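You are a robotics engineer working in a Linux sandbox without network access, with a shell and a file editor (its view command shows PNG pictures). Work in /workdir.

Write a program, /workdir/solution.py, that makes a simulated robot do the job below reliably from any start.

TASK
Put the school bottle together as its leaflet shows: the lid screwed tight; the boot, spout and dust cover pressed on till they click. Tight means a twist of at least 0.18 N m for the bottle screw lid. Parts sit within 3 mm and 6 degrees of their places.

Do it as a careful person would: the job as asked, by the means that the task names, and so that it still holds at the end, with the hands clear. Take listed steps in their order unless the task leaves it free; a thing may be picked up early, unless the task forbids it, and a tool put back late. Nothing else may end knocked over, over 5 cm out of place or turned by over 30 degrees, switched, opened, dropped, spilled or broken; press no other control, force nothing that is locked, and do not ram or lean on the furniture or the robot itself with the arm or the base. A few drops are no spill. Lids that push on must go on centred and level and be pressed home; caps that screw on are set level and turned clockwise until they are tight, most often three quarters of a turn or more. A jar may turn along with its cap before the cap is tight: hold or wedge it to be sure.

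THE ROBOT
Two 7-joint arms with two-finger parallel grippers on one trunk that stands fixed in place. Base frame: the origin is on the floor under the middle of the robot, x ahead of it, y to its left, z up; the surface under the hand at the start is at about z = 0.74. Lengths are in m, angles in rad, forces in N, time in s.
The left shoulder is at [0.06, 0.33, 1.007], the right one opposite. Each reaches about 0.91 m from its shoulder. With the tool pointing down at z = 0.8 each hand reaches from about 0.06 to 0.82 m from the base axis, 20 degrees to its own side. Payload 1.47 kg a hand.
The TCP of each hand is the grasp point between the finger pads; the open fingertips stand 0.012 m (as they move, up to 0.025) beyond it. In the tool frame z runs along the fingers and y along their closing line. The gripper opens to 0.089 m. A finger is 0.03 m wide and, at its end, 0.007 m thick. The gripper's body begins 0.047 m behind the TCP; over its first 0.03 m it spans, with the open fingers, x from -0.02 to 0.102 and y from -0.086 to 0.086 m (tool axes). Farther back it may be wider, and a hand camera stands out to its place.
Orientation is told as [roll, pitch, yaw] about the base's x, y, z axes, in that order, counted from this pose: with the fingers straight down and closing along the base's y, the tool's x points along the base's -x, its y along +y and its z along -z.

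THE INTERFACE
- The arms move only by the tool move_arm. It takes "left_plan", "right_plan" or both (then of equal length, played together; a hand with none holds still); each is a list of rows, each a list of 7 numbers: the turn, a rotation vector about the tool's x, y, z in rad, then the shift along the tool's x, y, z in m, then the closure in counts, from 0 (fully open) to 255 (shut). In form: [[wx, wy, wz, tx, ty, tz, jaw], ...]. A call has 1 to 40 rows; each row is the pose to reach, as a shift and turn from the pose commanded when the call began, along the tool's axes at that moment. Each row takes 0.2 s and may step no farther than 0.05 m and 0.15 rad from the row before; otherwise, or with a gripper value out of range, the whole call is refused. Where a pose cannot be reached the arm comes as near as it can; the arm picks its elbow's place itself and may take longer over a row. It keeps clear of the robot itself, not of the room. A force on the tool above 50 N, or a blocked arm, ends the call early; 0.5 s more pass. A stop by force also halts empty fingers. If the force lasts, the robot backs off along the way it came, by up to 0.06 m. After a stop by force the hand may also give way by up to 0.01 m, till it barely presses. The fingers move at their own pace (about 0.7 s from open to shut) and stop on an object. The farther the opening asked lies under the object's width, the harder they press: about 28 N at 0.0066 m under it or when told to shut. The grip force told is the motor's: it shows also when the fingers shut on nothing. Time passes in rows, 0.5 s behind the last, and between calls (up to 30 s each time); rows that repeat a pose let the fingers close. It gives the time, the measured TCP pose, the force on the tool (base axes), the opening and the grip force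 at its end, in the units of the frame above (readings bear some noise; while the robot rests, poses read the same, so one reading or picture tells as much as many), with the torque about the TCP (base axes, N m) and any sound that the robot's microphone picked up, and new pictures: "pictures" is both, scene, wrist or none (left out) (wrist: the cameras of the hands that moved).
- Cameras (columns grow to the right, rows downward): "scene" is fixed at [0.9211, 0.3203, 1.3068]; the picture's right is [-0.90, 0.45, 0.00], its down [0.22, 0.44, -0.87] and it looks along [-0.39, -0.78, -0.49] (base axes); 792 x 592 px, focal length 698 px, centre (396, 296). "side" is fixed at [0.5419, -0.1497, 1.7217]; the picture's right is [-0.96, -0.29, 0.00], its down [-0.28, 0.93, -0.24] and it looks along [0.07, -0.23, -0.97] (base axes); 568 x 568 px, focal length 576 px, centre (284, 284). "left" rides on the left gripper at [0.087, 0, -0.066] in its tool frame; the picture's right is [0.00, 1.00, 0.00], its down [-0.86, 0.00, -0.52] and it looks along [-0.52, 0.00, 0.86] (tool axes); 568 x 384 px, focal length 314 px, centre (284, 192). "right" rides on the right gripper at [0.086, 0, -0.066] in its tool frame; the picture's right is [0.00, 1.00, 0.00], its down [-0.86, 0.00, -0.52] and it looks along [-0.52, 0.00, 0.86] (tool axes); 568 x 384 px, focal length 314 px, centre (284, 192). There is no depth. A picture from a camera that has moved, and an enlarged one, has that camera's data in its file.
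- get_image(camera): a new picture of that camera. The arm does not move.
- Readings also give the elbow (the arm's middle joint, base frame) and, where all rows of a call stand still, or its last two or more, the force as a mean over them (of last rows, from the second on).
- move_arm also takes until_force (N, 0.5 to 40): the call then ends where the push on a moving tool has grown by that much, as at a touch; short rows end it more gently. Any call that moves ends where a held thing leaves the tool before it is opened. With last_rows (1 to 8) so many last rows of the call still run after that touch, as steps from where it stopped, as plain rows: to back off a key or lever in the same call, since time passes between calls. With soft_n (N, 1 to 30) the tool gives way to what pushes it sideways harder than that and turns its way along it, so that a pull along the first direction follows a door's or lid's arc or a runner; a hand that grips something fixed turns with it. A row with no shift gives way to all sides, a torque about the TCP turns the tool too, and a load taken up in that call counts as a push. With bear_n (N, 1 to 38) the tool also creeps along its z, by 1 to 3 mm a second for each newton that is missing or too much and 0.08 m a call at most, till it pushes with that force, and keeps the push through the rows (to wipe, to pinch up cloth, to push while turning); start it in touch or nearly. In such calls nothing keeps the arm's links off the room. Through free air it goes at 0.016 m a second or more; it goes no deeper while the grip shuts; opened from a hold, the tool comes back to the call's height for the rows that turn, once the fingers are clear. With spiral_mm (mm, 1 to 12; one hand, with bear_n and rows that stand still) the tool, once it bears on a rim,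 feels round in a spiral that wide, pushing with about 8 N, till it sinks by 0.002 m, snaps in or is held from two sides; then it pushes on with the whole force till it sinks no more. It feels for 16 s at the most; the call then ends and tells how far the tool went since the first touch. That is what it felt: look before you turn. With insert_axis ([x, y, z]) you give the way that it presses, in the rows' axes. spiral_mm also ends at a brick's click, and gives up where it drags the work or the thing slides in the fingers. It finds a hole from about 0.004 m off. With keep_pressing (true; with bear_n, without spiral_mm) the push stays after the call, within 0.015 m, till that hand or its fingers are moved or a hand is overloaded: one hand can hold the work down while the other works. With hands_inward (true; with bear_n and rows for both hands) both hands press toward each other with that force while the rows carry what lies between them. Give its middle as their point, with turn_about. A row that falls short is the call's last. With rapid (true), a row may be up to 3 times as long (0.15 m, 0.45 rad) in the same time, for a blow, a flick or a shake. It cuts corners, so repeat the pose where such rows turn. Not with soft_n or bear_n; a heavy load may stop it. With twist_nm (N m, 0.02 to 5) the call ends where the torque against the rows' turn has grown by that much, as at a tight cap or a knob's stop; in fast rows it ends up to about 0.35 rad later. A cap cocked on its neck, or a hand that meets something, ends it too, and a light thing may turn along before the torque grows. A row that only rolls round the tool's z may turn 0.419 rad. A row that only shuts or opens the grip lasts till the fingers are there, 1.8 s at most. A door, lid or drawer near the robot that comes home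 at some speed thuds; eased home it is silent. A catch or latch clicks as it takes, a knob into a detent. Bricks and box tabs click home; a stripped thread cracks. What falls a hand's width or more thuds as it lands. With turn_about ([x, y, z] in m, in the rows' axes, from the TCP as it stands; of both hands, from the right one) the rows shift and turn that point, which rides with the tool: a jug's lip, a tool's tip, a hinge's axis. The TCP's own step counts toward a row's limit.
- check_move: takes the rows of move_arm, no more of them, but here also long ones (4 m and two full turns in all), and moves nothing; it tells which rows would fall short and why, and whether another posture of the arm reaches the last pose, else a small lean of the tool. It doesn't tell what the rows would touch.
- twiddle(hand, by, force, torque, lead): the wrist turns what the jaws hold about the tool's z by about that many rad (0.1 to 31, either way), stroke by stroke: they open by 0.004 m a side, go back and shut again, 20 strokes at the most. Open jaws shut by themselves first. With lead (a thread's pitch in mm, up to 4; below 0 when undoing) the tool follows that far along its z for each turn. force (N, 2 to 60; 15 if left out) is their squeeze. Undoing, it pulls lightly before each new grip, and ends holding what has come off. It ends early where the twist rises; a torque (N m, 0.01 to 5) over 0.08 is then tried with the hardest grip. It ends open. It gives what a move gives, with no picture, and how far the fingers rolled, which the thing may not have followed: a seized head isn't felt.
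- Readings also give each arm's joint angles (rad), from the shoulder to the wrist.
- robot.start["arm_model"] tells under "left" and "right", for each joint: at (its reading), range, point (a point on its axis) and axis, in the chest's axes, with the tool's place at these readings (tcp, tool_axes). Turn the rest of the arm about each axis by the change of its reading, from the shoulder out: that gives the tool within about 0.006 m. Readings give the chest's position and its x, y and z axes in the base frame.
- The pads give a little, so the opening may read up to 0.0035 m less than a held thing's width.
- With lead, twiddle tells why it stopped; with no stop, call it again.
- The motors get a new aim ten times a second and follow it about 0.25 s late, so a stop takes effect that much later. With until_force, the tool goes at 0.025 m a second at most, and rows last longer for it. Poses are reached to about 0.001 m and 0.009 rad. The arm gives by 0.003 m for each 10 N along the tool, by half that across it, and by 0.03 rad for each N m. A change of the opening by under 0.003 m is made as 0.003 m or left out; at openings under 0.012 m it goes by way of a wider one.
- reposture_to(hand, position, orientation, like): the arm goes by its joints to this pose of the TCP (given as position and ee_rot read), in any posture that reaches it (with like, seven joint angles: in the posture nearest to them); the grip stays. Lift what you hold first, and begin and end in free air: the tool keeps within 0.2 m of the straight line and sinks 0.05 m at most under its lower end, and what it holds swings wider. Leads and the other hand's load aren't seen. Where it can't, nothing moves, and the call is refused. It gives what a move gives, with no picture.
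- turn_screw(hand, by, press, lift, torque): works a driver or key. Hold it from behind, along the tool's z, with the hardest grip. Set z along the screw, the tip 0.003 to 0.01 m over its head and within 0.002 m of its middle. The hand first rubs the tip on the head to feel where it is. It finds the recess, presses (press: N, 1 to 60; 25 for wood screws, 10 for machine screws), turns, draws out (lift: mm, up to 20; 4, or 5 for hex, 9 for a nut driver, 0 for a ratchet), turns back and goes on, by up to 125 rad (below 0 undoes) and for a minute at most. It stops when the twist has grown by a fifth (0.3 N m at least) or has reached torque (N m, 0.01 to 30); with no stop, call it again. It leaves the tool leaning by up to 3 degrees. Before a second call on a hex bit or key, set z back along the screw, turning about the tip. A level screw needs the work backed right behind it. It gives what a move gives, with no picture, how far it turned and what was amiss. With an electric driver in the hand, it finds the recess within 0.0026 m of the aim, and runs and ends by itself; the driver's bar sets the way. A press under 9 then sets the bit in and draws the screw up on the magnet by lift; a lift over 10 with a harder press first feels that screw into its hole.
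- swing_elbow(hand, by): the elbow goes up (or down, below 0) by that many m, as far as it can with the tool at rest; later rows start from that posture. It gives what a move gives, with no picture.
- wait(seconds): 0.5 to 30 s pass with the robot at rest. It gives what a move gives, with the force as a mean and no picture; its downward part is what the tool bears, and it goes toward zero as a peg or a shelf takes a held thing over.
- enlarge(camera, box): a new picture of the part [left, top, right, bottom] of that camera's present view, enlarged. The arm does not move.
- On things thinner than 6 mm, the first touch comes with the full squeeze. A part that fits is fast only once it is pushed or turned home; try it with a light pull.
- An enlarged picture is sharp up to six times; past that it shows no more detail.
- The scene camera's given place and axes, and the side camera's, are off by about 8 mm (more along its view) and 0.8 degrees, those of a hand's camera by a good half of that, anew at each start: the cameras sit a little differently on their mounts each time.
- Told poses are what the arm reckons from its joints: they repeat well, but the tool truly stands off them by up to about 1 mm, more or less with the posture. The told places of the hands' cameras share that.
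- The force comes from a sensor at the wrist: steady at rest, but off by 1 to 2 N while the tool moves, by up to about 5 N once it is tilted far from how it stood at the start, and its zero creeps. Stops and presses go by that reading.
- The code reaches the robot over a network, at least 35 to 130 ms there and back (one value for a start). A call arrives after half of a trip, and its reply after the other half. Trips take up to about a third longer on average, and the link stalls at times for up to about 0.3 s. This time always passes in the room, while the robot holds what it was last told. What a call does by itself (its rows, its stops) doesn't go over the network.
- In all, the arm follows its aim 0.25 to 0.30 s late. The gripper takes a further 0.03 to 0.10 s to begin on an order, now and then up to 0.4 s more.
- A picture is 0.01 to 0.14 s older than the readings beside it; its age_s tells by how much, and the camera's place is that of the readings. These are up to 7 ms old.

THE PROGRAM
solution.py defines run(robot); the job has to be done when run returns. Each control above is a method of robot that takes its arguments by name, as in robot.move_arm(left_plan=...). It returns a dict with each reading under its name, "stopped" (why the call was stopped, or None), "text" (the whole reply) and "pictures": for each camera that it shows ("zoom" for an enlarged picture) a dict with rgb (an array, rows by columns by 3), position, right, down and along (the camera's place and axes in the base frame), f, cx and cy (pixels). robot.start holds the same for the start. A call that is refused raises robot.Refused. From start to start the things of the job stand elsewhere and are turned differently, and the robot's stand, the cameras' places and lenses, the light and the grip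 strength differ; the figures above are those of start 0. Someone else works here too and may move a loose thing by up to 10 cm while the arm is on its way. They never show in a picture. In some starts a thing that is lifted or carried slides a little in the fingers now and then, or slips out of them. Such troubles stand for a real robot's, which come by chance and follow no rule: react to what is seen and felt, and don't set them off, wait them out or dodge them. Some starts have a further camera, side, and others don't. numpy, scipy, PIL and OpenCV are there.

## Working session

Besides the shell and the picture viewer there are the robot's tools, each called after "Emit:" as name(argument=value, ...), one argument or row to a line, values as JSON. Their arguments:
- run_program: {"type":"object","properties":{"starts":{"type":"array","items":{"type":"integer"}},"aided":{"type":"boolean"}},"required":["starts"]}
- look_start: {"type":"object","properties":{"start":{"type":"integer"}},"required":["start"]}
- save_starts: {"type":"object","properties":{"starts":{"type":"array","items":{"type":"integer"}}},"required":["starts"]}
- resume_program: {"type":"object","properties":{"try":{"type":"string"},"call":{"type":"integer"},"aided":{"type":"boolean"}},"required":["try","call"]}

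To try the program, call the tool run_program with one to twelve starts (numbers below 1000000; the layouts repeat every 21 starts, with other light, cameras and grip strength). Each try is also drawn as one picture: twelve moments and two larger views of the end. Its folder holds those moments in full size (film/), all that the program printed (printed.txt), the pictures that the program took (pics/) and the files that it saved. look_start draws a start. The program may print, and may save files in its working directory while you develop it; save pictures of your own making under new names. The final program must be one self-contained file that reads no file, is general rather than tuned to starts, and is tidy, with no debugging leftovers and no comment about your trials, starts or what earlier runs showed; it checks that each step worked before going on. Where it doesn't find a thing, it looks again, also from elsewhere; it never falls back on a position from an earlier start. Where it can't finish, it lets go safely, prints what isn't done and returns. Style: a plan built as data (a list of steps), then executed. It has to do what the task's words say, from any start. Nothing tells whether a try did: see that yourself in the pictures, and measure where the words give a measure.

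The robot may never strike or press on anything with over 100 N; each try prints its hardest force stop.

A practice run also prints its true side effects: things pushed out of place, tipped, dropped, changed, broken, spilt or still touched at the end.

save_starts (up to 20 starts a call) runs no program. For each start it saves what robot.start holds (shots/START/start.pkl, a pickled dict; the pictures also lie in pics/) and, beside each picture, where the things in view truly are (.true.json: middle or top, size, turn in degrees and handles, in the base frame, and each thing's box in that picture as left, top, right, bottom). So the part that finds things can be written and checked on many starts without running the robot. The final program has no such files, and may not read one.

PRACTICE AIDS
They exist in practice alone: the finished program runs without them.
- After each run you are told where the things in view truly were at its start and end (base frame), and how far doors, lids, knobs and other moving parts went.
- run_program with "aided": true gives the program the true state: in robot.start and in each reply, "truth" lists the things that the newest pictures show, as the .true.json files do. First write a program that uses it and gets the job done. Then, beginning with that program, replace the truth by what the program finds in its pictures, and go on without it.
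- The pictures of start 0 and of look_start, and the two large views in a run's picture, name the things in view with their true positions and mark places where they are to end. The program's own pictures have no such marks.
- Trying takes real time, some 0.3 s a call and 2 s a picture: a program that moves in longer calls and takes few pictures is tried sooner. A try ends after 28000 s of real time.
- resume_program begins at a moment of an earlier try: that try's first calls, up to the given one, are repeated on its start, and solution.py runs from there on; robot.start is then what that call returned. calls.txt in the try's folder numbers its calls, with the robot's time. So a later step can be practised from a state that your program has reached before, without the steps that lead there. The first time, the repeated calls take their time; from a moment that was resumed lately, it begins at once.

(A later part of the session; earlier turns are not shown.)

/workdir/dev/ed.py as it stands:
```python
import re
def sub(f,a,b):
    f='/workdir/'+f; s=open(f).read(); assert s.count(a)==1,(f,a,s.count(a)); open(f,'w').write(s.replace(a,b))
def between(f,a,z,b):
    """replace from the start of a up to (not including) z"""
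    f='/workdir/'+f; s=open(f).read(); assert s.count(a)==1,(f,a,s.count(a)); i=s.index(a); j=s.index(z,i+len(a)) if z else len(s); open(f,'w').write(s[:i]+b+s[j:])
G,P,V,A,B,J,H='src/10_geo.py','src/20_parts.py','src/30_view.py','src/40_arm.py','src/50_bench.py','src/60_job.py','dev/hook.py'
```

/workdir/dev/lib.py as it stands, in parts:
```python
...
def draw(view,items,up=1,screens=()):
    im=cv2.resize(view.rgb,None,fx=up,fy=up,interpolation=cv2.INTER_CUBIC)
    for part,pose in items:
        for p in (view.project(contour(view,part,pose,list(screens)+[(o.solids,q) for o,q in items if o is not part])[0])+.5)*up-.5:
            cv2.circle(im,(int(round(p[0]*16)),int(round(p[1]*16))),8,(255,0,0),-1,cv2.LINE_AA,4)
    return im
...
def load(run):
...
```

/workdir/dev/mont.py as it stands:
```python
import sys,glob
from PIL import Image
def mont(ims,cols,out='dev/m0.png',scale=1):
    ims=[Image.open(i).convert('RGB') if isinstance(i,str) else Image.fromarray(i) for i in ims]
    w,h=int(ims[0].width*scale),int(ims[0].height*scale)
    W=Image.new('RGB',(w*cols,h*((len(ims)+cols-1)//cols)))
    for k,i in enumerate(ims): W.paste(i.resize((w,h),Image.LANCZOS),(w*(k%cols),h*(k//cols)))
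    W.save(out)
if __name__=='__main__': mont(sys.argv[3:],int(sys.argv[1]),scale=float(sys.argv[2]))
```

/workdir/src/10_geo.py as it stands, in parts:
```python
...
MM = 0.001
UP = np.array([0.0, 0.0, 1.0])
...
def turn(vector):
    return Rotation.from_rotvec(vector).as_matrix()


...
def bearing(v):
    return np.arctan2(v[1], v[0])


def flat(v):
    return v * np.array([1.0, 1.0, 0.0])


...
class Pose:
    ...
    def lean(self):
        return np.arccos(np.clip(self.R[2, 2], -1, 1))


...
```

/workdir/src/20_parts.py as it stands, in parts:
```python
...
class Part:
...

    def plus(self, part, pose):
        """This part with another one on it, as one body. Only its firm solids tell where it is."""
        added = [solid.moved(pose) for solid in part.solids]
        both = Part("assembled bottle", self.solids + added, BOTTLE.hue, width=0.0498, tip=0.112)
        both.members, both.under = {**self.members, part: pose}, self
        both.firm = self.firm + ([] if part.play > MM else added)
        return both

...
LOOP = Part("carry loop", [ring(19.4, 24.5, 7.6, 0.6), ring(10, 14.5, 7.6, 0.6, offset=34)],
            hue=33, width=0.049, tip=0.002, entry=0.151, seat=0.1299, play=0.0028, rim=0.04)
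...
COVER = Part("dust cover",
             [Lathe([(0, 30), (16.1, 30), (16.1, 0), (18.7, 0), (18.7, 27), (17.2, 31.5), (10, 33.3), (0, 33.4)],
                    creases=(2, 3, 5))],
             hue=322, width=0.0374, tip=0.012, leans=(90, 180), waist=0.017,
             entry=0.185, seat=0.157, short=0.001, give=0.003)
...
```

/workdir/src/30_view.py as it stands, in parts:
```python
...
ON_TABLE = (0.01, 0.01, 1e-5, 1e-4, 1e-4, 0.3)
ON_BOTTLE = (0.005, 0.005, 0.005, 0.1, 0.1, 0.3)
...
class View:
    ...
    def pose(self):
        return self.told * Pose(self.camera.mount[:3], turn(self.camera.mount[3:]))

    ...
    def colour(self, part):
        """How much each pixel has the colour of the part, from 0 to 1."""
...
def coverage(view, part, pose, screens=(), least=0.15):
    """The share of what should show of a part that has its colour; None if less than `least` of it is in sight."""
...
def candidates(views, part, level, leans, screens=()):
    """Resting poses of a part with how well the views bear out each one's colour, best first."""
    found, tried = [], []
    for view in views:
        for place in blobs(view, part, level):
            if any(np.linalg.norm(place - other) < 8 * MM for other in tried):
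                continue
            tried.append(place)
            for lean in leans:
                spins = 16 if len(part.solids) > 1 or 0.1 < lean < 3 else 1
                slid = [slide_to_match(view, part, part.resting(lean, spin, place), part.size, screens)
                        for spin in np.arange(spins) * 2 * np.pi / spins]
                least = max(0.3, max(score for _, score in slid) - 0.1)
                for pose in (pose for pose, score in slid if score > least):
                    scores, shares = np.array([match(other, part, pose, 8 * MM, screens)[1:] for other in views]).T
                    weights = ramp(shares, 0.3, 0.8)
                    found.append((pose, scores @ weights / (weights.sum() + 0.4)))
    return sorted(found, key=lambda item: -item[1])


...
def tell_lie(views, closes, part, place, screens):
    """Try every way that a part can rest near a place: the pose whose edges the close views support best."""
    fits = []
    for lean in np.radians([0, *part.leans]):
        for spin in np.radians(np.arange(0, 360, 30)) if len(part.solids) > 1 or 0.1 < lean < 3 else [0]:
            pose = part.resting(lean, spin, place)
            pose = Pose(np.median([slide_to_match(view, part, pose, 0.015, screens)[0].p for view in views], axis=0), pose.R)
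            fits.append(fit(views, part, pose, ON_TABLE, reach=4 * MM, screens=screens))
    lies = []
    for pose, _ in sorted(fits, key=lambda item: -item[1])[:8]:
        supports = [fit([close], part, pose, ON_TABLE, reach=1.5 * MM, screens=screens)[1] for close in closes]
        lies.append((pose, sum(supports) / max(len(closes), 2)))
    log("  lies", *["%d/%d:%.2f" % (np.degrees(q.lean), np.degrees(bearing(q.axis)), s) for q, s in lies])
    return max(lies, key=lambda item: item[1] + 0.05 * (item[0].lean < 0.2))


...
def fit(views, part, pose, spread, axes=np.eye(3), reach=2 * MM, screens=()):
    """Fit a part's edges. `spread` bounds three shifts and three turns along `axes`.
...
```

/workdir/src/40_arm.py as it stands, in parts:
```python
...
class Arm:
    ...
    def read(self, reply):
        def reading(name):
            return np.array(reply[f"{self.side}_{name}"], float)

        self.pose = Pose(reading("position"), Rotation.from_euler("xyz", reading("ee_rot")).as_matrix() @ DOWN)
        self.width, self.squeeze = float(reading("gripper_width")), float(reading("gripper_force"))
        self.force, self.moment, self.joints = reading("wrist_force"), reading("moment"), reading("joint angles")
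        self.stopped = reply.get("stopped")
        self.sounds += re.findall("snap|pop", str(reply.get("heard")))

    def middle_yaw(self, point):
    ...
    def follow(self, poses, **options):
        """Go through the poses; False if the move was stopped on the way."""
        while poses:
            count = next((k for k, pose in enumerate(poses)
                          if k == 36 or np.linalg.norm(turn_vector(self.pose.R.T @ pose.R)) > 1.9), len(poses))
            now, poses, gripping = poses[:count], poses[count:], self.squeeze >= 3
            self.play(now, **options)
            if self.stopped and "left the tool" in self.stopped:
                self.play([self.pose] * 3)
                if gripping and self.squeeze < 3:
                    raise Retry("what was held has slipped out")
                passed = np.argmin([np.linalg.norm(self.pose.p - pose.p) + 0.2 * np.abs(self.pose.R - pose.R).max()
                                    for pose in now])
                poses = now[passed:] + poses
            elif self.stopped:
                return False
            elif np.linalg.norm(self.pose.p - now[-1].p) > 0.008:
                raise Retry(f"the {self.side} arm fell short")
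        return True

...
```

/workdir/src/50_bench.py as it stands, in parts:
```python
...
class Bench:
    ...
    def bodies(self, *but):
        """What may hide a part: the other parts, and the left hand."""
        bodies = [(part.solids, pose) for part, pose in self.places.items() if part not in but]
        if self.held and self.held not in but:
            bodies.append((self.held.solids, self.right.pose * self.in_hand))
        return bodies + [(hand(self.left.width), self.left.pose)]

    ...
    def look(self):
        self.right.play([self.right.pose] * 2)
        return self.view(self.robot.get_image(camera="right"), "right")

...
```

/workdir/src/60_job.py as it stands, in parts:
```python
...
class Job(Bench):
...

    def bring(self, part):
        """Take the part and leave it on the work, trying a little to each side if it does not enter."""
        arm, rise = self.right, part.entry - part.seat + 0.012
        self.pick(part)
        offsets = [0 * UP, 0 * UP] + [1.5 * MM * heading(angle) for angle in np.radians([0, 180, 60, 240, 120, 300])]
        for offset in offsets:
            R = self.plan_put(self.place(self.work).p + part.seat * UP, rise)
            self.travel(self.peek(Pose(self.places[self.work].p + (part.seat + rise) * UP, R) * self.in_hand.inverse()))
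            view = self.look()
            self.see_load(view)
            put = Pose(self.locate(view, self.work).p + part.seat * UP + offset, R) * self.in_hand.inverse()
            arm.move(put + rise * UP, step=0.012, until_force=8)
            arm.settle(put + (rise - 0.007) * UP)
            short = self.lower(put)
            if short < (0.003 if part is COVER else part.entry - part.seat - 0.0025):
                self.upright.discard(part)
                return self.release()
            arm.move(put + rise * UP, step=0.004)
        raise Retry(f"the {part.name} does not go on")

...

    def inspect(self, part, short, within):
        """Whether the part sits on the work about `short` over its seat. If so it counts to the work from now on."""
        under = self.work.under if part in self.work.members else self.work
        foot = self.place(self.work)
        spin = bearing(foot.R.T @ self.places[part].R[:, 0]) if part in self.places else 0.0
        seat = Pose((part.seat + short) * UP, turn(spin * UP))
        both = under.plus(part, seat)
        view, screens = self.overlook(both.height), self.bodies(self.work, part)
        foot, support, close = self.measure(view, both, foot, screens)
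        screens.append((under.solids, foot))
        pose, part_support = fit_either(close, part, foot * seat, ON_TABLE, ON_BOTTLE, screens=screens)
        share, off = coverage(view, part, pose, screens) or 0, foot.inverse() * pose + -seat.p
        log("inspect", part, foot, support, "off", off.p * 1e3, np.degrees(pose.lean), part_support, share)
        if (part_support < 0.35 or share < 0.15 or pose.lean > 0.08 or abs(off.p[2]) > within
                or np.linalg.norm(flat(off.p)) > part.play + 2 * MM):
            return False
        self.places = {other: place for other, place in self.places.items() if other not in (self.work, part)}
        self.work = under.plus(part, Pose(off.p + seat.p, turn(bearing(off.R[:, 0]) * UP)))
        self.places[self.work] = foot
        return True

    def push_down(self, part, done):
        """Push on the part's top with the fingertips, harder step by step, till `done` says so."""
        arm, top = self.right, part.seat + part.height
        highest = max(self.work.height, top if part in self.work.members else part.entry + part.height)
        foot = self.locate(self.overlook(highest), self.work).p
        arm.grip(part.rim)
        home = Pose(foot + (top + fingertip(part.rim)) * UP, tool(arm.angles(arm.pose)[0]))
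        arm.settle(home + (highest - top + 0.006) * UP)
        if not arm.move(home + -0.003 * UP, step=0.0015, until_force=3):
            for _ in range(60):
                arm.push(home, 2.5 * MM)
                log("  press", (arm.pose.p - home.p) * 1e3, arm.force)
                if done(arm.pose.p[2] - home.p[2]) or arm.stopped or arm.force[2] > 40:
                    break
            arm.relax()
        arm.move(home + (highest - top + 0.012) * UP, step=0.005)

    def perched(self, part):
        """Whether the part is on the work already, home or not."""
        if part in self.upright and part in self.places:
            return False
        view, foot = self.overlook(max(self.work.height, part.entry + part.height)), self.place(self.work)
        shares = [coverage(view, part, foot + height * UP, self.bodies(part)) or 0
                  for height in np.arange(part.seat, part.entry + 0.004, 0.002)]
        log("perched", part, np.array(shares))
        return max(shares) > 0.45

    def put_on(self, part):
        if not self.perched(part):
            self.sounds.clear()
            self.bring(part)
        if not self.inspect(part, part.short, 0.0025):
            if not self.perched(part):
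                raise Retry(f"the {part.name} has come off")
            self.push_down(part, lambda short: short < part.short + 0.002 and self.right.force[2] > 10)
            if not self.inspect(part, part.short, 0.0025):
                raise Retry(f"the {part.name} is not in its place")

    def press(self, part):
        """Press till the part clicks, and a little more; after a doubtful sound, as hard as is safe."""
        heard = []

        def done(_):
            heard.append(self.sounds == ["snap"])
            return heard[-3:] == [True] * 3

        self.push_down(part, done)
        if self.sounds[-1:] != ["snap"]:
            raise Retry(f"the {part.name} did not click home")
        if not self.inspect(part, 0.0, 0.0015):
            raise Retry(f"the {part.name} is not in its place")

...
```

```bash
cd /workdir; sed -n '/== set the dust cover/,$p' runs/033_start14/log.txt | grep -v search | cut -c1-190; echo; sed -n '/== lay the carry/,/== set the lid/p' runs/033_start15/log.txt | cut -c1-190; echo; sed -n '/== press the spout/,/== set the dust/p' runs/033_start17/log.txt runs/033_start18/log.txt| cut -c1-150
```

```text
412/88  == set the dust cover over the spout [-0.41 0.65 0.95 1.43 -0.53 1.33 -0.33]
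412/88  grasp dust cover 0.20 [0.00 0.00 0.00] 0.0044
416/89    seen dust cover 0.0000
416/89  RETRY the dust cover is not where it was
435/94  perched dust cover [0.01 0.00 0.00 0.00 0.00 0.00 0.00 0.00 0.00 0.00 0.00 0.00 0.00 0.00 0.02 0.00]
450/100   lies 0/54:0.95 179/44:0.40 90/57:0.25 90/88:0.18 89/177:0.29 89/-90:0.20 89/20:0.23 90/-27:0.25
450/100 grasp dust cover -2.00 [0.00 0.00 0.00] 0.0001
455/102 locate dust cover [484.2 -395.3 739.1] 0.93 0.97
460/104 locate dust cover [484.2 -394.9 739.1] 0.93 0.72
461/104 closed dust cover 0.0347 24.70 [0.90 -0.60 0.60] [-2.38 -0.36 2.27 2.38 0.50 0.58 1.63]
468/106   either [-0.76 0.01 -0.00] [-0.00 -0.00 0.00] 0.42 [-2.17 0.05 0.67] [-0.14 0.15 -0.00] 0.44
468/106 load dust cover 0.42 0.91
469/107 locate assembled bottle [644.0 -179.8 739.1] 0.72 0.67
474/107 lowered dust cover [0.29 -0.24 1.70] [1.30 0.20 0.60] 0.0371
481/109   either [-0.61 0.82 0.00] [-0.00 -0.00 -0.00] 0.45 [-0.70 -0.14 2.05] [0.31 0.02 0.00] 0.83
481/109 inspect dust cover [645.0 -181.6 739.1] 0.49 off [-0.15 0.70 2.05] 0.31 0.83 0.89
481/109 == press the dust cover home [-2.31 -0.60 2.33 1.40 0.44 1.32 1.70]
486/111 locate assembled bottle [644.8 -181.5 739.1] 0.73 0.68
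492/111   press [-0.05 -0.12 2.83] [1.40 0.50 2.70]
493/111   press [0.35 -0.02 2.73] [0.6 0.2 6.9]
494/111   press [0.15 -0.12 2.63] [1.3 0.3 9.1]
495/111   press [0.75 0.08 2.63] [1.0 -0.1 13.0]
496/111   press [1.25 0.08 2.43] [0.6 0.4 15.3]
497/111    ! heard: snap [-2.29 -0.61 2.30 1.44 0.46 1.29 1.68]
497/111   press [-0.05 -0.02 1.53] [1.8 1.5 17.2]
498/111   press [0.05 0.08 1.43] [1.1 0.7 20.8]
499/111   press [0.35 0.18 1.43] [-0.1 0.7 23.9]
506/113   either [-0.13 0.47 0.00] [0.00 -0.00 0.00] 0.60 [-0.23 -0.44 1.96] [0.21 -0.00 0.00] 0.79
506/113 inspect dust cover [645.0 -181.9 739.1] 0.54 off [-0.42 0.26 1.96] 0.21 0.79 0.86
506/113 RETRY the dust cover is not in its place
511/113 untwisted [-1.00 -0.63 0.59 2.14 0.34 1.54 2.63]
543/123 locate assembled bottle [644.7 -181.9 739.1] 0.78 0.53
548/123   press [0.17 0.48 0.73] [0.70 -0.20 2.90]
549/123   press [0.17 0.38 0.63] [0.1 -0.4 7.1]
550/123   press [0.47 0.48 0.63] [-0.8 -0.8 10.0]
557/125   either [-0.10 0.02 0.00] [-0.00 -0.00 -0.00] 0.68 [0.35 -0.38 1.10] [-0.32 -0.35 -0.00] 0.74
557/125 inspect dust cover [645.0 -182.0 739.1] 0.65 off [-0.10 -0.03 0.00] 0.0062 0.68 0.86
557/125 == take the hands clear [-0.44 0.69 1.01 1.40 -0.58 1.38 1.32]
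cpu 217

159/36  == lay the carry loop round the neck [-0.44 0.67 0.95 1.51 -0.56 1.25 1.18]
159/36  grasp carry loop -1.83 [0.00 0.00 0.00] 0.0099
165/38  locate carry loop [444.3 -437.0 738.8] 0.84 0.82
170/40  locate carry loop [444.4 -436.8 738.8] 0.88 0.82
174/40  closed carry loop 0.0477 28.10 [-0.30 -0.30 0.30] [-1.14 0.28 0.81 2.49 -0.42 0.50 2.12]
181/42    either [0.96 0.44 0.00] [0.09 -0.01 -0.00] 0.76 [0.60 0.45 0.40] [0.04 -0.24 -0.00] 0.78
181/42  load carry loop 0.76 0.87
182/43  locate assembled bottle [636.9 -178.2 738.8] 0.91 0.80
187/43  lowered carry loop [0.69 -0.51 -1.00] [-0.80 -0.60 1.20] 0.0477
194/45    either [0.39 -0.06 -0.00] [-0.00 -0.00 0.00] 0.50 [2.0 1.5 -3.9] [-0.1 -4.5 0.0] 0.67
194/45  inspect carry loop [637.1 -178.5 738.8] 0.66 off [2.4 0.5 -3.9] 4.55 0.67 0.91
197/46  perched carry loop [0.41 0.37 0.34 0.35 0.33 0.31 0.31 0.30 0.26 0.27 0.26 0.27 0.24]
197/46  RETRY the carry loop has come off
211/50  search assembled bottle [637.7 -178.6 738.8] 0.59
211/50  search carry loop [238.6 -822.2 738.8] 0.27
211/50  search fruit basket [778.1 -368.0 738.8] 0.80
211/50  search lid [555.0 -489.1 738.8] 0.74
211/50  search dust cover [685.3 -285.7 738.8] 0.77
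211/50  search spout [540.9 -272.4 738.8] 0.73
218/52  search carry loop [238.6 -822.2 738.8] 0.27
225/54  search carry loop [232.8 -825.7 738.8] 0.25
229/55  perched carry loop [0.49 0.48 0.47 0.48 0.43 0.47 0.42 0.42 0.40 0.39 0.37 0.43 0.45]
233/57    either [1.01 -0.17 -0.00] [-0.00 -0.00 0.00] 0.48 [0.53 0.31 -1.21] [0.33 0.32 -0.00] 0.51
233/57  inspect carry loop [637.1 -178.4 738.8] 0.79 off [0.94 -0.40 -0.00] 0.0017 0.48 0.48
233/57  == hang the fruit basket in the mouth [-0.52 0.75 1.09 1.51 -0.68 1.30 1.39]
233/57  grasp fruit basket 0.40 [-0.00 0.10 0.00] 0.18
238/59  locate fruit basket [778.5 -365.9 738.8] 0.74 0.98
243/61  locate fruit basket [788.5 -382.5 738.8] 0.0000 0.0034
243/61  RETRY the fruit basket is not where it was
259/65  search assembled bottle [637.7 -178.4 738.8] 0.63
259/65  search fruit basket [842.6 -329.9 738.8] 0.79
259/65  search lid [555.1 -488.8 738.8] 0.73
259/65  search dust cover [685.4 -285.5 738.8] 0.77
259/65  search spout [540.9 -272.3 738.8] 0.73
263/66  perched fruit basket [0.04 0.03 0.01 0.02 0.00 0.03 0.02 0.02 0.03 0.01 0.01 0.00 0.01 0.00 0.00 0.00 0.00 0.01 0.00 0.00 0.01 0.01 0.01 0.01 0.01 0.01 0.00 0.01 0.01 0.01 0.00 0.00]
278/72    lies 0/53:0.98 179/-158:0.40 85/35:0.28 85/4:0.19 86/-176:0.14 86/-28:0.25 85/-156:0.13 85/158:0.11
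278/72  search fruit basket [842.8 -328.4 738.8] 53.24 0.98
278/72  grasp fruit basket -0.20 [0.00 0.42 0.00] 0.52
285/74  locate fruit basket [843.0 -327.7 738.8] 0.96 1.00
290/76  locate fruit basket [843.1 -327.5 738.8] 0.73 1.00
291/76  closed fruit basket 0.0363 27.80 [-0.70 -0.30 0.00] [-0.45 1.25 1.00 1.00 -1.25 0.96 0.70]
298/78    either [1.08 0.66 0.00] [-0.13 -0.00 -0.06] 0.96 [0.78 0.67 0.38] [-0.14 0.04 -0.06] 0.96
298/78  load fruit basket 0.96 0.69
299/79  locate assembled bottle [637.3 -177.9 738.8] 0.76 0.60
304/79  lowered fruit basket [0.2 0.0 56.7] [-0.80 -0.70 0.60] 0.0363
305/79    pushed [0.1 -0.2 56.7] [-1.4 -1.3 3.7]
306/79    pushed [-0.1 0.0 56.7] [-0.9 -2.1 8.0]
307/79    pushed [1.1 0.3 56.3] [-0.8 -2.6 10.5]
308/79    pushed [1.1 0.4 54.6] [0.6 -1.7 11.9]
309/79    pushed [-0.9 0.3 51.6] [-0.3 -1.6 12.2]
310/79    pushed [-0.4 1.1 49.3] [-1.2 -1.6 11.6]
311/79    pushed [-0.0 0.8 46.6] [-1.2 -0.9 11.7]
312/79    pushed [-0.1 0.3 44.3] [-0.7 0.2 11.4]
313/79    pushed [-0.0 0.2 42.1] [-0.7 0.4 11.3]
314/79    pushed [-0.2 -0.1 39.5] [-0.8 0.8 11.3]
315/79    pushed [0.3 -0.3 36.8] [-1.2 0.0 11.4]
316/79    pushed [0.6 -0.3 33.9] [-1.5 -0.8 11.5]
317/79    pushed [0.2 -0.3 32.3] [-0.5 -0.9 11.4]
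318/79    pushed [-1.1 -1.4 21.8] [-0.50 -0.10 -0.20]
319/79    pushed [-0.0 -0.7 18.6] [-0.60 -0.20 -0.20]
320/79    pushed [0.3 0.2 16.3] [-0.40 -0.40 0.10]
321/79    pushed [-0.8 0.5 14.1] [-0.30 -0.30 0.00]
322/79    pushed [0.2 -0.9 12.1] [-0.70 -0.30 0.00]
323/79    pushed [0.5 0.2 9.1] [-0.60 -0.30 -0.30]
324/79    pushed [0.3 0.4 6.7] [-0.70 -0.40 0.00]
332/81    either [-0.50 0.82 -0.00] [0.00 -0.00 0.00] 0.95 [-0.63 0.93 -0.29] [0.11 -0.14 0.00] 0.98
332/81  inspect fruit basket [637.0 -177.3 738.8] 0.66 off [-0.66 -0.70 -0.00] 0.0008 0.95 0.78
332/81  == set the lid on the neck [-0.56 0.85 1.24 1.48 -0.81 1.38 0.66]

369/78  == press the spout home [-2.16 0.99 2.18 2.45 -0.76 1.45 0.08]
372/80  locate assembled bottle [375.7 -417.3 740.0] 0.75 0.94
378/80    press [0.40 0.22 1.79] [-1.2 0.2 4.7]
379/80    press [0.20 -0.18 1.69] [-1.8 1.5 10.2]
380/80    press [0.40 -0.08 1.59] [-3.1 0.6 14.2]
381/80    press [0.30 -0.08 1.59] [-2.9 0.4 17.9]
382/80    press [0.90 -0.38 1.39] [-4.2 1.7 24.4]
383/80    press [0.90 0.02 1.29] [-3.9 0.3 27.7]
384/80     ! heard: snap, pop [-2.16 0.99 2.15 2.48 -0.79 1.42 0.10]
384/80    press [0.40 0.02 0.49] [-3.7 0.7 31.1]
385/80     ! heard: snap [-2.16 1.00 2.15 2.48 -0.79 1.42 0.09]
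385/80    press [0.50 -0.18 0.39] [-3.6 1.2 35.0]
386/80    press [0.70 -0.18 0.39] [-3.3 0.8 40.7]
392/82    either [0.05 -0.20 0.00] [0.00 0.00 0.00] 1.00 [0.23 -0.10 0.61] [-0.32 1.39 -0.00] 1.00
392/82  inspect spout [376.6 -417.6 740.0] 0.93 off [-0.15 -0.13 0.00] 0.0034 1.00 0.81
392/82  == set the dust cover over the spout [-2.15 1.00 2.17 2.45 -0.77 1.45 0.09]
394/78  == press the spout home [-2.10 0.81 2.12 2.37 -0.69 1.34 -0.02]
397/80  locate assembled bottle [411.6 -404.6 739.7] 0.72 0.91
403/80    press [0.60 0.00 1.81] [-1.1 1.9 4.7]
404/80    press [0.40 -0.10 1.71] [-2.5 1.9 10.6]
405/80    press [0.60 0.20 1.61] [-3.3 1.1 14.7]
406/80     ! heard: snap, pop [-2.09 0.81 2.09 2.39 -0.71 1.31 -0.02]
406/80    press [0.50 0.30 1.21] [-5.5 1.3 22.6]
407/80    press [0.40 -0.20 0.41] [-3.1 3.1 21.5]
408/80     ! heard: snap [-2.09 0.81 2.09 2.40 -0.71 1.30 -0.02]
408/80    press [0.50 -0.20 0.41] [-3.9 2.8 25.4]
409/80    press [0.70 0.00 0.31] [-3.9 1.1 30.9]
410/80    press [0.80 -0.20 0.21] [-5.2 2.4 35.1]
411/80    press [1.10 0.30 0.11] [-5.4 0.2 41.0]
418/82    either [0.21 -0.10 0.00] [0.00 0.00 0.00] 0.98 [0.25 -0.04 0.45] [-0.58 1.85 0.00] 0.98
418/82  inspect spout [412.5 -404.7 739.7] 0.89 off [0.05 -0.22 0.00] 0.0022 0.98 0.85
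418/82  == set the dust cover over the spout [-2.08 0.82 2.12 2.37 -0.70 1.35 -0.01]
```

```bash
cd /workdir; cat > dev/t1.py <<'F'
from lib import *
V=load('033_start15')
ims=[V[k].rgb for k in (44,45,57)]+[(np.dstack([V[k].colour(LOOP),V[k].glare,V[k].glare*0])*255).astype(np.uint8) for k in (44,45,57)]
mont(ims,3,scale=1)
F
python dev/t1.py
```

```text
(no output)
```

View /workdir/dev/m0.png

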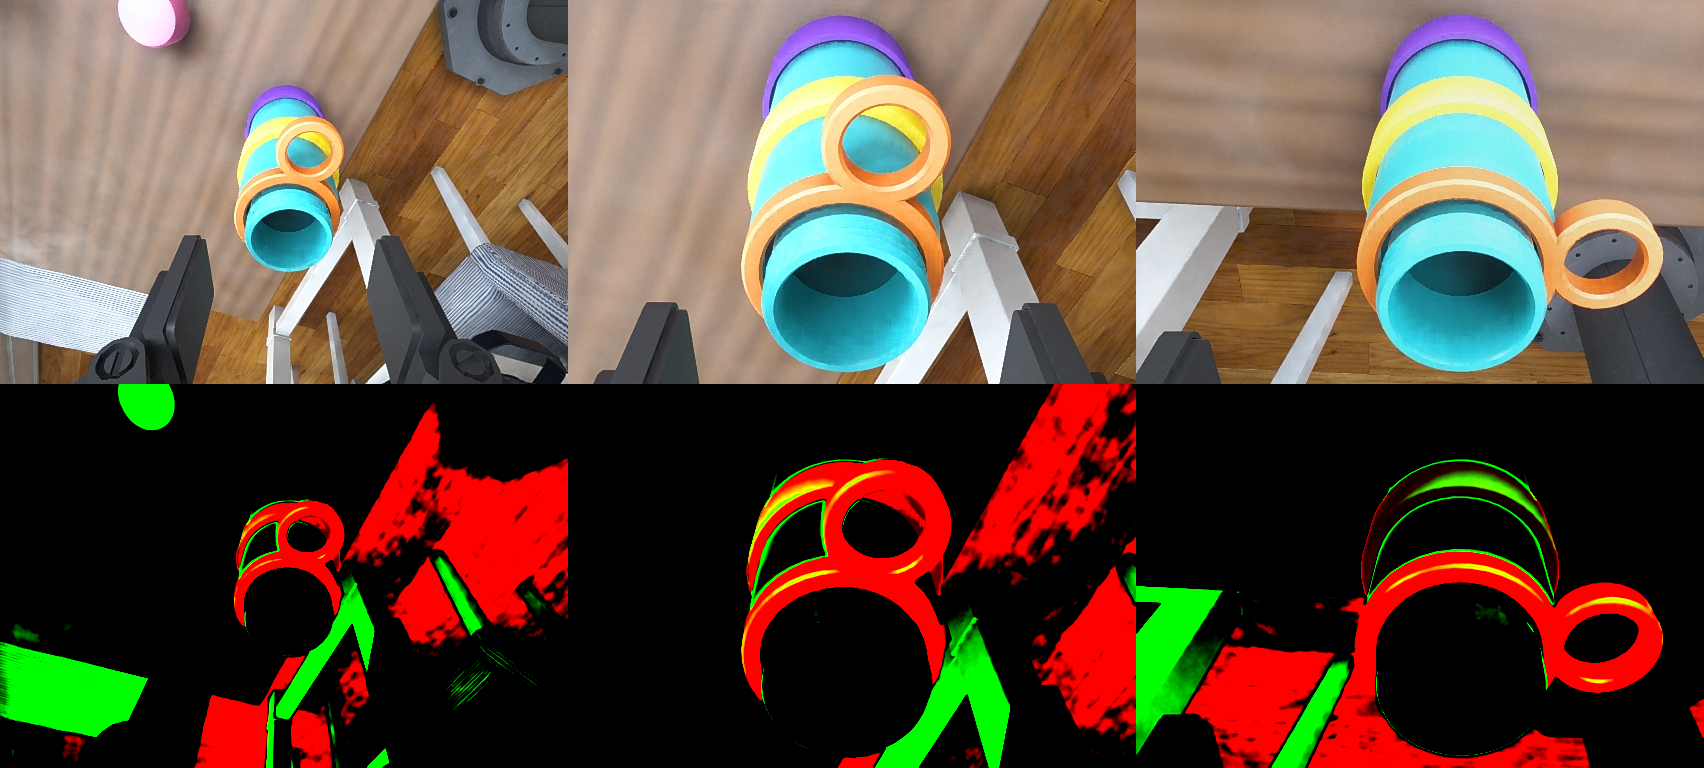

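```bash
cd /workdir; grep -h -B1 "inspect carry loop" runs/03[23]*/log.txt | cut -c1-150 | grep either; cat > dev/t1.py <<'F'
from lib import *
log=lambda *a:print(*a)
V=load('033_start15'); v=V[45]; w=v.work
foot=v.places[w]; spin=bearing(foot.R.T@v.places[LOOP].R[:,0])
seat=Pose(LOOP.seat*UP,turn(spin*UP)); both=w.plus(LOOP,seat)
foot,s=fit([v],both,foot,ON_TABLE,reach=2*MM); print(foot.p,s)
sc=[(w.solids,foot)]
a=fit([v],LOOP,foot*seat,ON_TABLE,reach=4.3*MM,screens=sc); b=fit([v],LOOP,foot*seat,ON_BOTTLE,reach=1.5*MM,screens=sc)
c=fit([v],LOOP,a[0],ON_BOTTLE,reach=1*MM,screens=sc)
for q,s in(a,b,c): print((q.p-foot.p)*1e3,np.degrees(q.lean),s)
mont([draw(v,[(LOOP,q[0]),(w,foot)],2)[:,250:900] for q in (a,b,c)],3)
F
python dev/t1.py
```

```text
282/74    either [-0.69 -0.46 -0.00] [-0.00 -0.00 -0.00] 0.53 [-0.12 -0.27 -0.78] [0.19 -0.87 -0.00] 0.54
177/45    either [-0.21 0.65 -0.00] [-0.00 0.00 -0.00] 0.78 [-0.86 0.48 -2.02] [0.56 -1.46 0.00] 0.68
214/51    either [-0.47 0.86 -0.00] [0.00 -0.00 0.00] 0.54 [-0.93 0.29 -1.87] [0.99 0.19 0.00] 0.53
199/45    either [0.89 -0.66 -0.00] [-0.00 -0.00 -0.00] 0.79 [0.75 -0.91 -0.26] [-0.52 0.17 -0.00] 0.57
178/45    either [-0.35 0.04 -0.00] [-0.00 -0.00 -0.00] 0.78 [-0.62 -0.28 -1.55] [1.06 -0.69 -0.00] 0.61
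405/103   either [0.85 0.61 -0.00] [0.00 -0.00 -0.00] 0.77 [0.44 0.54 -0.77] [0.12 0.18 0.00] 0.67
178/45    either [0.35 -0.49 -0.00] [0.00 -0.00 0.00] 0.76 [-0.30 -0.63 -0.95] [-0.21 0.58 -0.00] 0.66
182/45    either [0.87 -0.24 -0.00] [0.00 -0.00 0.00] 0.79 [0.52 -0.62 -1.09] [-0.26 -0.38 0.00] 0.66
200/45    either [0.38 0.82 -0.00] [0.00 0.00 -0.00] 0.79 [-0.07 0.46 -1.47] [0.66 -0.33 -0.00] 0.65
221/51    either [0.57 1.14 -0.00] [0.00 -0.00 -0.00] 0.81 [0.25 0.89 -0.72] [-0.29 -0.17 0.00] 0.84
194/45    either [0.39 -0.06 -0.00] [-0.00 -0.00 0.00] 0.50 [2.0 1.5 -3.9] [-0.1 -4.5 0.0] 0.67
233/57    either [1.01 -0.17 -0.00] [-0.00 -0.00 0.00] 0.48 [0.53 0.31 -1.21] [0.33 0.32 -0.00] 0.51
224/56    either [0.58 -0.30 -0.00] [-0.00 0.00 -0.00] 0.82 [0.18 -0.63 -0.88] [-0.09 0.09 -0.00] 0.87
177/45    either [-0.84 -0.21 -0.00] [0.00 -0.00 0.00] 0.72 [-1.26 -0.27 -0.64] [-0.04 0.35 0.00] 0.62
208/45    either [0.44 1.32 -0.00] [0.00 0.00 0.00] 0.83 [-0.08 1.45 -1.58] [0.98 -1.06 -0.00] 0.72
[ 0.64 -0.18  0.74] 0.6712407
[  0.43  -0.02 129.9 ] 0.008462708095671258 0.57478225
[  1.96   1.54 125.96] 4.553813005864157 0.6712384
[  1.97   1.54 125.96] 4.557935012332721 0.6712986
```

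View /workdir/dev/m0.png

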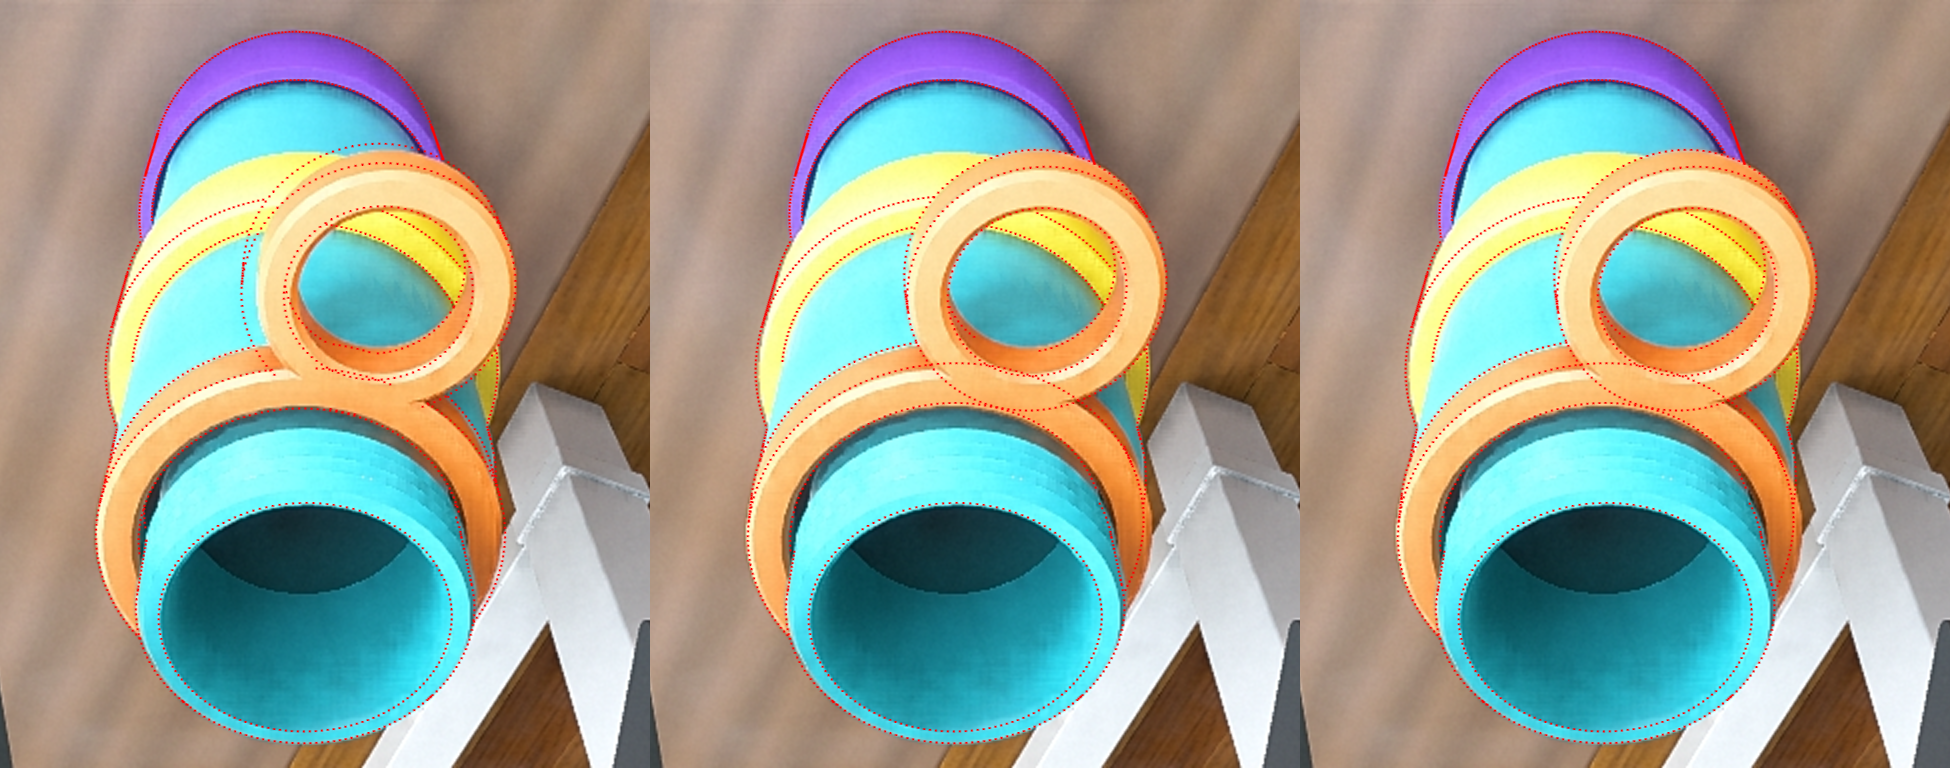

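```bash
cd /workdir; cat dev/drop.py; grep -E "==|RETRY|left the tool|thud|turn |lies" runs/032_start9/log.txt runs/032_start10/log.txt | cut -c10-170
```

```text
def _drop(job,part,pitch,height,show=False):
    arm=job.right
    job.pick(part)
    if show:
        eye=np.array(job.robot.start['pictures']['scene']['position'])
        p=np.array([.55,-.15,1.1]); yaw=bearing(eye-p)
        job.travel(Pose(p,tool(yaw+np.pi)))
        arm.move(Pose(p,tool(yaw+np.pi,-1.45)))
        arm.play([arm.pose]*2)
        v=View(job.robot.get_image(camera='scene')['pictures']['scene'],Camera('s'))
        c=v.project((arm.pose*job.in_hand).p)
        job.robot.enlarge(camera='scene',box=[int(x) for x in (c[0]-66,c[1]-49,c[0]+66,c[1]+49)])
        arm.move(Pose(p,tool(yaw+np.pi))); log('joints',arm.joints); arm.untwist(1.06)
    place=job.free_place()
    yaw=arm.middle_yaw(place)+_RNG.choice([-1,1])*_RNG.uniform(1.2,1.9)
    job.travel(Pose(place+height*UP,tool(yaw,-pitch)))
    arm.grip(WIDEST); job.held=None
    job.robot.wait(seconds=3)
    job.straighten()
    job.regroup()
    job.set_upright(part)
_RNG=np.random.default_rng(2)
ATTEMPTS=1
def _try(job,*a):
    try: _drop(job,*a)
    except (Retry,job.robot.Refused) as e:
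        log('RETRY',str(e)); job.regroup()
        try: job.set_upright(a[0])
        except (Retry,job.robot.Refused) as e: log('RETRY',str(e)); job.regroup()
_D=lambda *a:('drop %s'%a[0].name,_try,*a)
PLAN[2:]=[_D(BOOT,1.35,.07),PLAN[2],PLAN[3],_D(SPOUT,1.2,.08),_D(BASKET,.8,.1),_D(BOTTLE,.6,.16),_D(BAND,1.4,.06),_D(LID,1.5,.14)]
start9/log.txt:  0/0   == find the parts and a clear spot [-0.99 -0.90 0.42 2.47 0.33 1.53 2.40]
start9/log.txt: 14/4   == feel the height of the table [-0.53 0.77 1.32 1.16 -0.75 1.70 -0.82]
start9/log.txt: 21/4   == stand the boot on the clear spot [-2.40 0.31 2.09 2.67 -0.43 0.67 2.72]
start9/log.txt: 31/8   RETRY the boot is not where it was
start9/log.txt: 65/18    lies 0/0:0.69 179/134:0.57 90/-138:0.24 90/118:0.22 90/-2:0.24 90/-134:0.23 89/102:0.22 89/-59:0.20
start9/log.txt: 86/22  == check the camera against the boot [-1.38 -0.25 1.17 2.67 0.41 0.61 1.69]
start9/log.txt:101/28  == set the bottle in the boot [-0.79 -0.15 0.55 2.70 0.14 0.58 -2.19]
start9/log.txt:115/32     ! stopped in row 1 (right hand): the held thing left the tool; the commanded pose is now the measured one [-0.07 0.96 0.42 0.92 -0.26 1
start9/log.txt:116/32  RETRY what was held has slipped out
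start9/log.txt:167/47    lies 0/-39:0.64 90/54:0.13 89/-175:0.09 90/-148:0.08 90/-32:0.12 90/88:0.10 90/120:0.07 89/25:0.08
start9/log.txt:228/59  == press the bottle into the boot [-0.02 -0.35 -0.17 2.50 -0.07 0.98 0.30]
start9/log.txt:244/61     ! stopped in row 6 (right hand): the held thing left the tool; the commanded pose is now the measured one [-0.02 -0.34 -0.17 2.53 -0.07
start9/log.txt:250/63  == slide the grip band down the bottle [-0.02 -0.34 -0.16 2.50 -0.07 0.99 0.31]
start9/log.txt:266/67     ! heard: thud stopped in row 4 (right hand): the held thing left the tool; the commanded pose is now the measured one [-0.15 0.11 -0.20
start9/log.txt:267/67  RETRY what was held has slipped out
start9/log.txt:303/78    lies 0/17:0.87 89/-152:0.16 89/103:0.24 89/-21:0.22 89/-134:0.17 90/115:0.22 90/5:0.19 90/59:0.14
start9/log.txt:339/87  == lay the carry loop round the neck [-0.09 -0.34 -0.10 2.50 -0.04 0.98 -0.13]
start9/log.txt:344/89  RETRY the carry loop is not where it was
start9/log.txt:405/103 == hang the fruit basket in the mouth [-0.50 -0.36 0.30 2.50 0.12 0.98 -0.52]
start9/log.txt:421/107 RETRY the fruit basket is not between the fingers
start9/log.txt:460/118   lies 0/-35:0.96 179/11:0.31 85/-128:0.20 86/-58:0.24 85/-71:0.20 85/99:0.13 85/-23:0.20 86/66:0.14
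start9/log.txt:479/122    ! heard: thud stopped in row 5 (right hand): the held thing left the tool; the commanded pose is now the measured one [-0.31 0.78 0.45 
start9/log.txt:480/122 RETRY what was held has slipped out
start9/log.txt:515/133   lies 86/-159:0.92 86/-159:0.92 86/9:0.29 86/26:0.37 86/57:0.17 85/-119:0.15 86/-31:0.14 179/15:0.17
start9/log.txt:515/133 turn fruit basket 86.00 0.0000 [0.36 -0.00 -0.40 0.00] -2.64 [1.51 -0.00 1.10 0.00] -1.60 [0.0 -0.0 16.7]
start9/log.txt:554/143   lies 0/-121:0.98 179/146:0.35 86/-173:0.23 86/-84:0.19 85/-116:0.15 86/-17:0.15 86/166:0.20 86/114:0.13
start9/log.txt:586/152 == set the lid on the neck [0.05 -0.35 -0.24 2.50 -0.09 0.99 -2.42]
start9/log.txt:620/161 == hold the bottle and screw the lid tight [0.02 -0.39 -0.19 2.46 -0.09 1.06 -2.31]
start9/log.txt:645/165 turn 1.80 [406.5 -398.7 912.5] [1.4 0.9 5.0] [-0.01 0.10 0.00] False
start9/log.txt:646/165 turn 3.60 [405.9 -400.0 911.5] [0.2 -2.0 5.0] [-0.07 -0.11 0.00] False
start9/log.txt:647/165 turn 5.30 [404.2 -399.2 910.9] [-1.6 -1.0 4.8] [-0.09 -0.03 0.00] False
start9/log.txt:657/165 turn 1.80 [404.6 -398.7 910.3] [3.00 -0.50 0.00] [-0.11 -0.23 0.01] False
start9/log.txt:658/165 turn 3.60 [404.6 -399.0 909.7] [0.7 -4.0 0.1] [-0.22 0.01 0.01] False
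start9/log.txt:659/165 turn 5.25 [404.4 -398.6 908.9] [-0.70 -1.60 0.20] [0.02 -0.05 0.01] False
start9/log.txt:667/165 turn 1.80 [405.4 -399.1 908.4] [2.50 -0.30 0.30] [-0.17 -0.29 -0.01] False
start9/log.txt:668/165 turn 1.99 [405.6 -399.3 908.3] [0.70 0.50 0.60] [-0.10 -0.02 -0.28] True
start9/log.txt:677/167 == let go of the bottle [-0.19 -0.37 -0.00 2.48 -0.00 1.04 -0.58]
start9/log.txt:681/167 == set the spout on the lid [-0.19 -0.37 -0.00 2.48 -0.00 1.04 -0.58]
start9/log.txt:718/176 == press the spout home [-0.28 -0.39 0.07 2.44 0.04 1.09 0.98]
start9/log.txt:742/180 == set the dust cover over the spout [-0.28 -0.40 0.07 2.45 0.03 1.09 0.98]
start9/log.txt:782/189 == press the dust cover home [-0.28 -0.39 0.07 2.43 0.04 1.11 0.99]
start9/log.txt:803/193 == take the hands clear [-0.28 -0.39 0.08 2.43 0.04 1.10 0.99]
start10/log.txt:  0/0   == find the parts and a clear spot [-1.19 -0.37 0.66 2.00 0.23 1.44 2.56]
start10/log.txt: 14/4   == feel the height of the table [-0.54 0.80 1.37 1.17 -0.79 1.71 -0.80]
start10/log.txt: 21/4   == stand the boot on the clear spot [-2.25 0.26 1.99 2.62 -0.39 0.66 2.69]
start10/log.txt: 40/8   == check the camera against the boot [-1.47 -0.17 1.28 2.63 0.27 0.58 2.21]
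start10/log.txt: 55/14  == set the bottle in the boot [-0.79 -0.08 0.58 2.64 0.08 0.57 -2.15]
start10/log.txt: 73/18     ! stopped in row 5 (right hand): the held thing left the tool; the commanded pose is now the measured one [-0.57 0.27 0.74 1.83 -0.20 
start10/log.txt: 74/18  RETRY what was held has slipped out
start10/log.txt:124/33    lies 90/-57:0.65 89/118:0.19 90/-32:0.08 90/146:0.08 90/-86:0.10 0/-133:0.07 89/90:0.06 90/-113:0.07
start10/log.txt:124/33  turn bottle 90.00 11.46 [5.3 0.0 0.2 0.0] 2.17 [4.3 0.0 -1.2 0.0] 1.56 [0.0 0.0 10.6]
start10/log.txt:162/43    lies 0/-149:0.89 89/-91:0.13 90/-36:0.13 89/142:0.10 90/25:0.11 89/88:0.12 89/120:0.09 90/-58:0.09
start10/log.txt:193/52  == press the bottle into the boot [-0.99 -0.44 0.72 2.48 0.33 1.02 1.71]
start10/log.txt:208/54     ! stopped in row 2 (right hand): the held thing left the tool; the commanded pose is now the measured one [-0.98 -0.41 0.73 2.49 0.33 
start10/log.txt:214/56  == slide the grip band down the bottle [-0.97 -0.43 0.71 2.48 0.33 1.02 1.71]
start10/log.txt:250/65  == lay the carry loop round the neck [-0.99 -0.43 0.73 2.48 0.33 1.02 1.78]
start10/log.txt:282/74  == hang the fruit basket in the mouth [-1.02 -0.45 0.75 2.48 0.35 1.02 2.22]
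start10/log.txt:319/83  == set the lid on the neck [-2.16 0.71 2.09 2.44 -0.66 1.19 1.00]
start10/log.txt:355/92  == hold the bottle and screw the lid tight [-1.85 1.17 2.05 2.35 -0.95 1.59 -1.59]
start10/log.txt:378/96  turn 1.79 [413.2 -406.7 910.9] [-3.6 -0.3 8.6] [0.14 0.32 0.04] False
start10/log.txt:379/96  turn 3.59 [414.2 -406.9 910.0] [-3.2 -1.0 6.3] [0.08 0.15 0.04] False
start10/log.txt:380/96  turn 5.29 [413.5 -406.9 909.3] [-3.5 -0.8 6.7] [0.08 0.09 0.04] False
start10/log.txt:389/96  turn 1.80 [412.8 -406.6 910.1] [-1.10 -1.60 -0.10] [0.03 0.02 0.03] False
start10/log.txt:390/96  turn 3.60 [413.0 -406.5 909.2] [-0.90 -0.10 -0.20] [0.02 0.02 0.04] False
start10/log.txt:391/96  turn 5.25 [413.3 -406.6 908.4] [0.60 -0.80 -0.30] [0.06 0.04 0.03] False
start10/log.txt:401/96  turn 1.80 [413.1 -407.2 907.3] [-1.40 0.20 0.10] [0.01 0.01 0.02] False
start10/log.txt:402/96  turn 2.01 [413.5 -407.1 907.3] [-0.80 -0.40 -0.20] [0.05 0.01 -0.16] True
start10/log.txt:413/98  == let go of the bottle [-2.04 0.87 2.05 2.39 -0.76 1.34 0.11]
start10/log.txt:417/98  == set the spout on the lid [-2.04 0.87 2.05 2.39 -0.76 1.34 0.11]
start10/log.txt:451/107 == press the spout home [-2.05 0.86 2.09 2.36 -0.73 1.38 0.06]
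start10/log.txt:472/111 == set the dust cover over the spout [-2.05 0.87 2.09 2.37 -0.74 1.37 0.07]
start10/log.txt:510/120 == press the dust cover home [-1.98 0.94 2.09 2.33 -0.79 1.45 -0.27]
start10/log.txt:532/124 == take the hands clear [-1.98 0.94 2.08 2.34 -0.79 1.45 -0.27]
```

```bash
cd /workdir/dev; grep -h tighten ../runs/033_start1[1-3]/log.txt; cat > e.py <<'F'
from ed import *
sub(A,'''        self.stopped = reply.get("stopped")
''','''        self.stopped = reply.get("stopped")
        self.lost_touch = "left the tool" in str(self.stopped)
''')
sub(A,'if self.stopped and "left the tool" in self.stopped:','if self.lost_touch:')
sub(J,'''                if done(arm.pose.p[2] - home.p[2]) or arm.stopped or arm.force[2] > 40:''','''                if done(arm.pose.p[2] - home.p[2]) or arm.force[2] > 40 or arm.stopped and not arm.lost_touch:''')
sub(P,'''    def plus(self, part, pose):''','''    def spins(self, lean, count):
        """The turns about the upright at which the part looks different when it rests at a lean."""
        return np.arange(count) * 2 * np.pi / count if len(self.solids) > 1 or 0.1 < lean < 3 else [0.0]

    def plus(self, part, pose):''')
sub(V,'''                spins = 16 if len(part.solids) > 1 or 0.1 < lean < 3 else 1
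''','')
sub(V,'for spin in np.arange(spins) * 2 * np.pi / spins]','for spin in part.spins(lean, 16)]')
sub(V,'for spin in np.radians(np.arange(0, 360, 30)) if len(part.solids) > 1 or 0.1 < lean < 3 else [0]:','for spin in part.spins(lean, 12):')
sub(J,'''    def inspect(self, part, short, within):
        """Whether the part sits on the work about `short` over its seat. If so it counts to the work from now on."""''','''    def inspect(self, part, short):
        """Whether the part sits on the work, about `short` over its seat. If so it counts to the work from now on."""''')
between(J,'        if (part_support < 0.35','            return False\n        self.places = {other','''        proud = off.p[2] + part.width / 2 * np.sin(pose.lean)
        if part_support < 0.35 or share < 0.15 or proud > 3 * MM or np.linalg.norm(flat(off.p)) > part.play + 2.5 * MM:
''')
sub(J,'Pose(off.p + seat.p, turn(bearing(off.R[:, 0]) * UP))','Pose(flat(off.p) + seat.p, turn(bearing(off.R[:, 0]) * UP))')
between(J,'        shares = [coverage(view, part, foot + height','    def put_on','''        poses = [Pose(foot.p + height * UP, turn(spin * UP))
                 for height in np.arange(part.seat, part.entry + 0.004, 0.003) for spin in part.spins(0, 24)]
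        shares = [coverage(view, part, pose, self.bodies(part)) or 0 for pose in poses]
        log("perched", part, max(shares))
        if max(shares) > 0.45:
            self.places[part] = poses[np.argmax(shares)]
        return max(shares) > 0.45

''')
s=open('/workdir/'+J).read().replace('self.inspect(part, part.short, 0.0025)','self.inspect(part, part.short)').replace(', 0.0, 0.0015)',', 0.0)'); open('/workdir/'+J,'w').write(s)
sub(J,'''            if short < (0.003 if part is COVER else part.entry - part.seat - 0.0025):
''','''            if short < (0.003 if part is COVER else part.entry - part.seat - 0.0025) and self.work_is_there():
''')
sub(J,'''    def bring(self, part):''','''    def work_is_there(self):
        share = coverage(self.look(), self.work, self.places[self.work], self.bodies(self.work))
        log("there", self.work, share)
        return share is None or share > 0.25

    def bring(self, part):''')
F
python e.py; cd ..; grep -n "members\[" src/*.py
```

```text
353/83  tighten [-0.12 0.03 0.06]
354/83  tighten [-0.11 0.07 0.25]
355/83  tighten [-0.11 -0.01 0.27]
356/83  tighten [0.02 0.06 0.37]
348/72  tighten [-0.01 -0.06 0.15]
349/72  tighten [0.00 -0.09 0.27]
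350/72  tighten [0.06 -0.09 0.27]
351/72  tighten [0.08 -0.16 0.33]
319/67  tighten [0.08 0.02 0.14]
320/67  tighten [0.03 -0.02 0.23]
321/67  tighten [0.06 0.00 0.26]
322/67  tighten [0.04 0.03 0.34]
src/60_job.py:92:            yaws = bearing(pose.R @ part.members[LOOP].R[:, 0]) + np.add.outer([0, np.pi], [-0.3, -0.15, 0, 0.15, 0.3]).ravel()
src/60_job.py:508:        axis, height, turned = self.locate(self.look(), self.work).p, self.work.members[LID].p[2], 0.0
```

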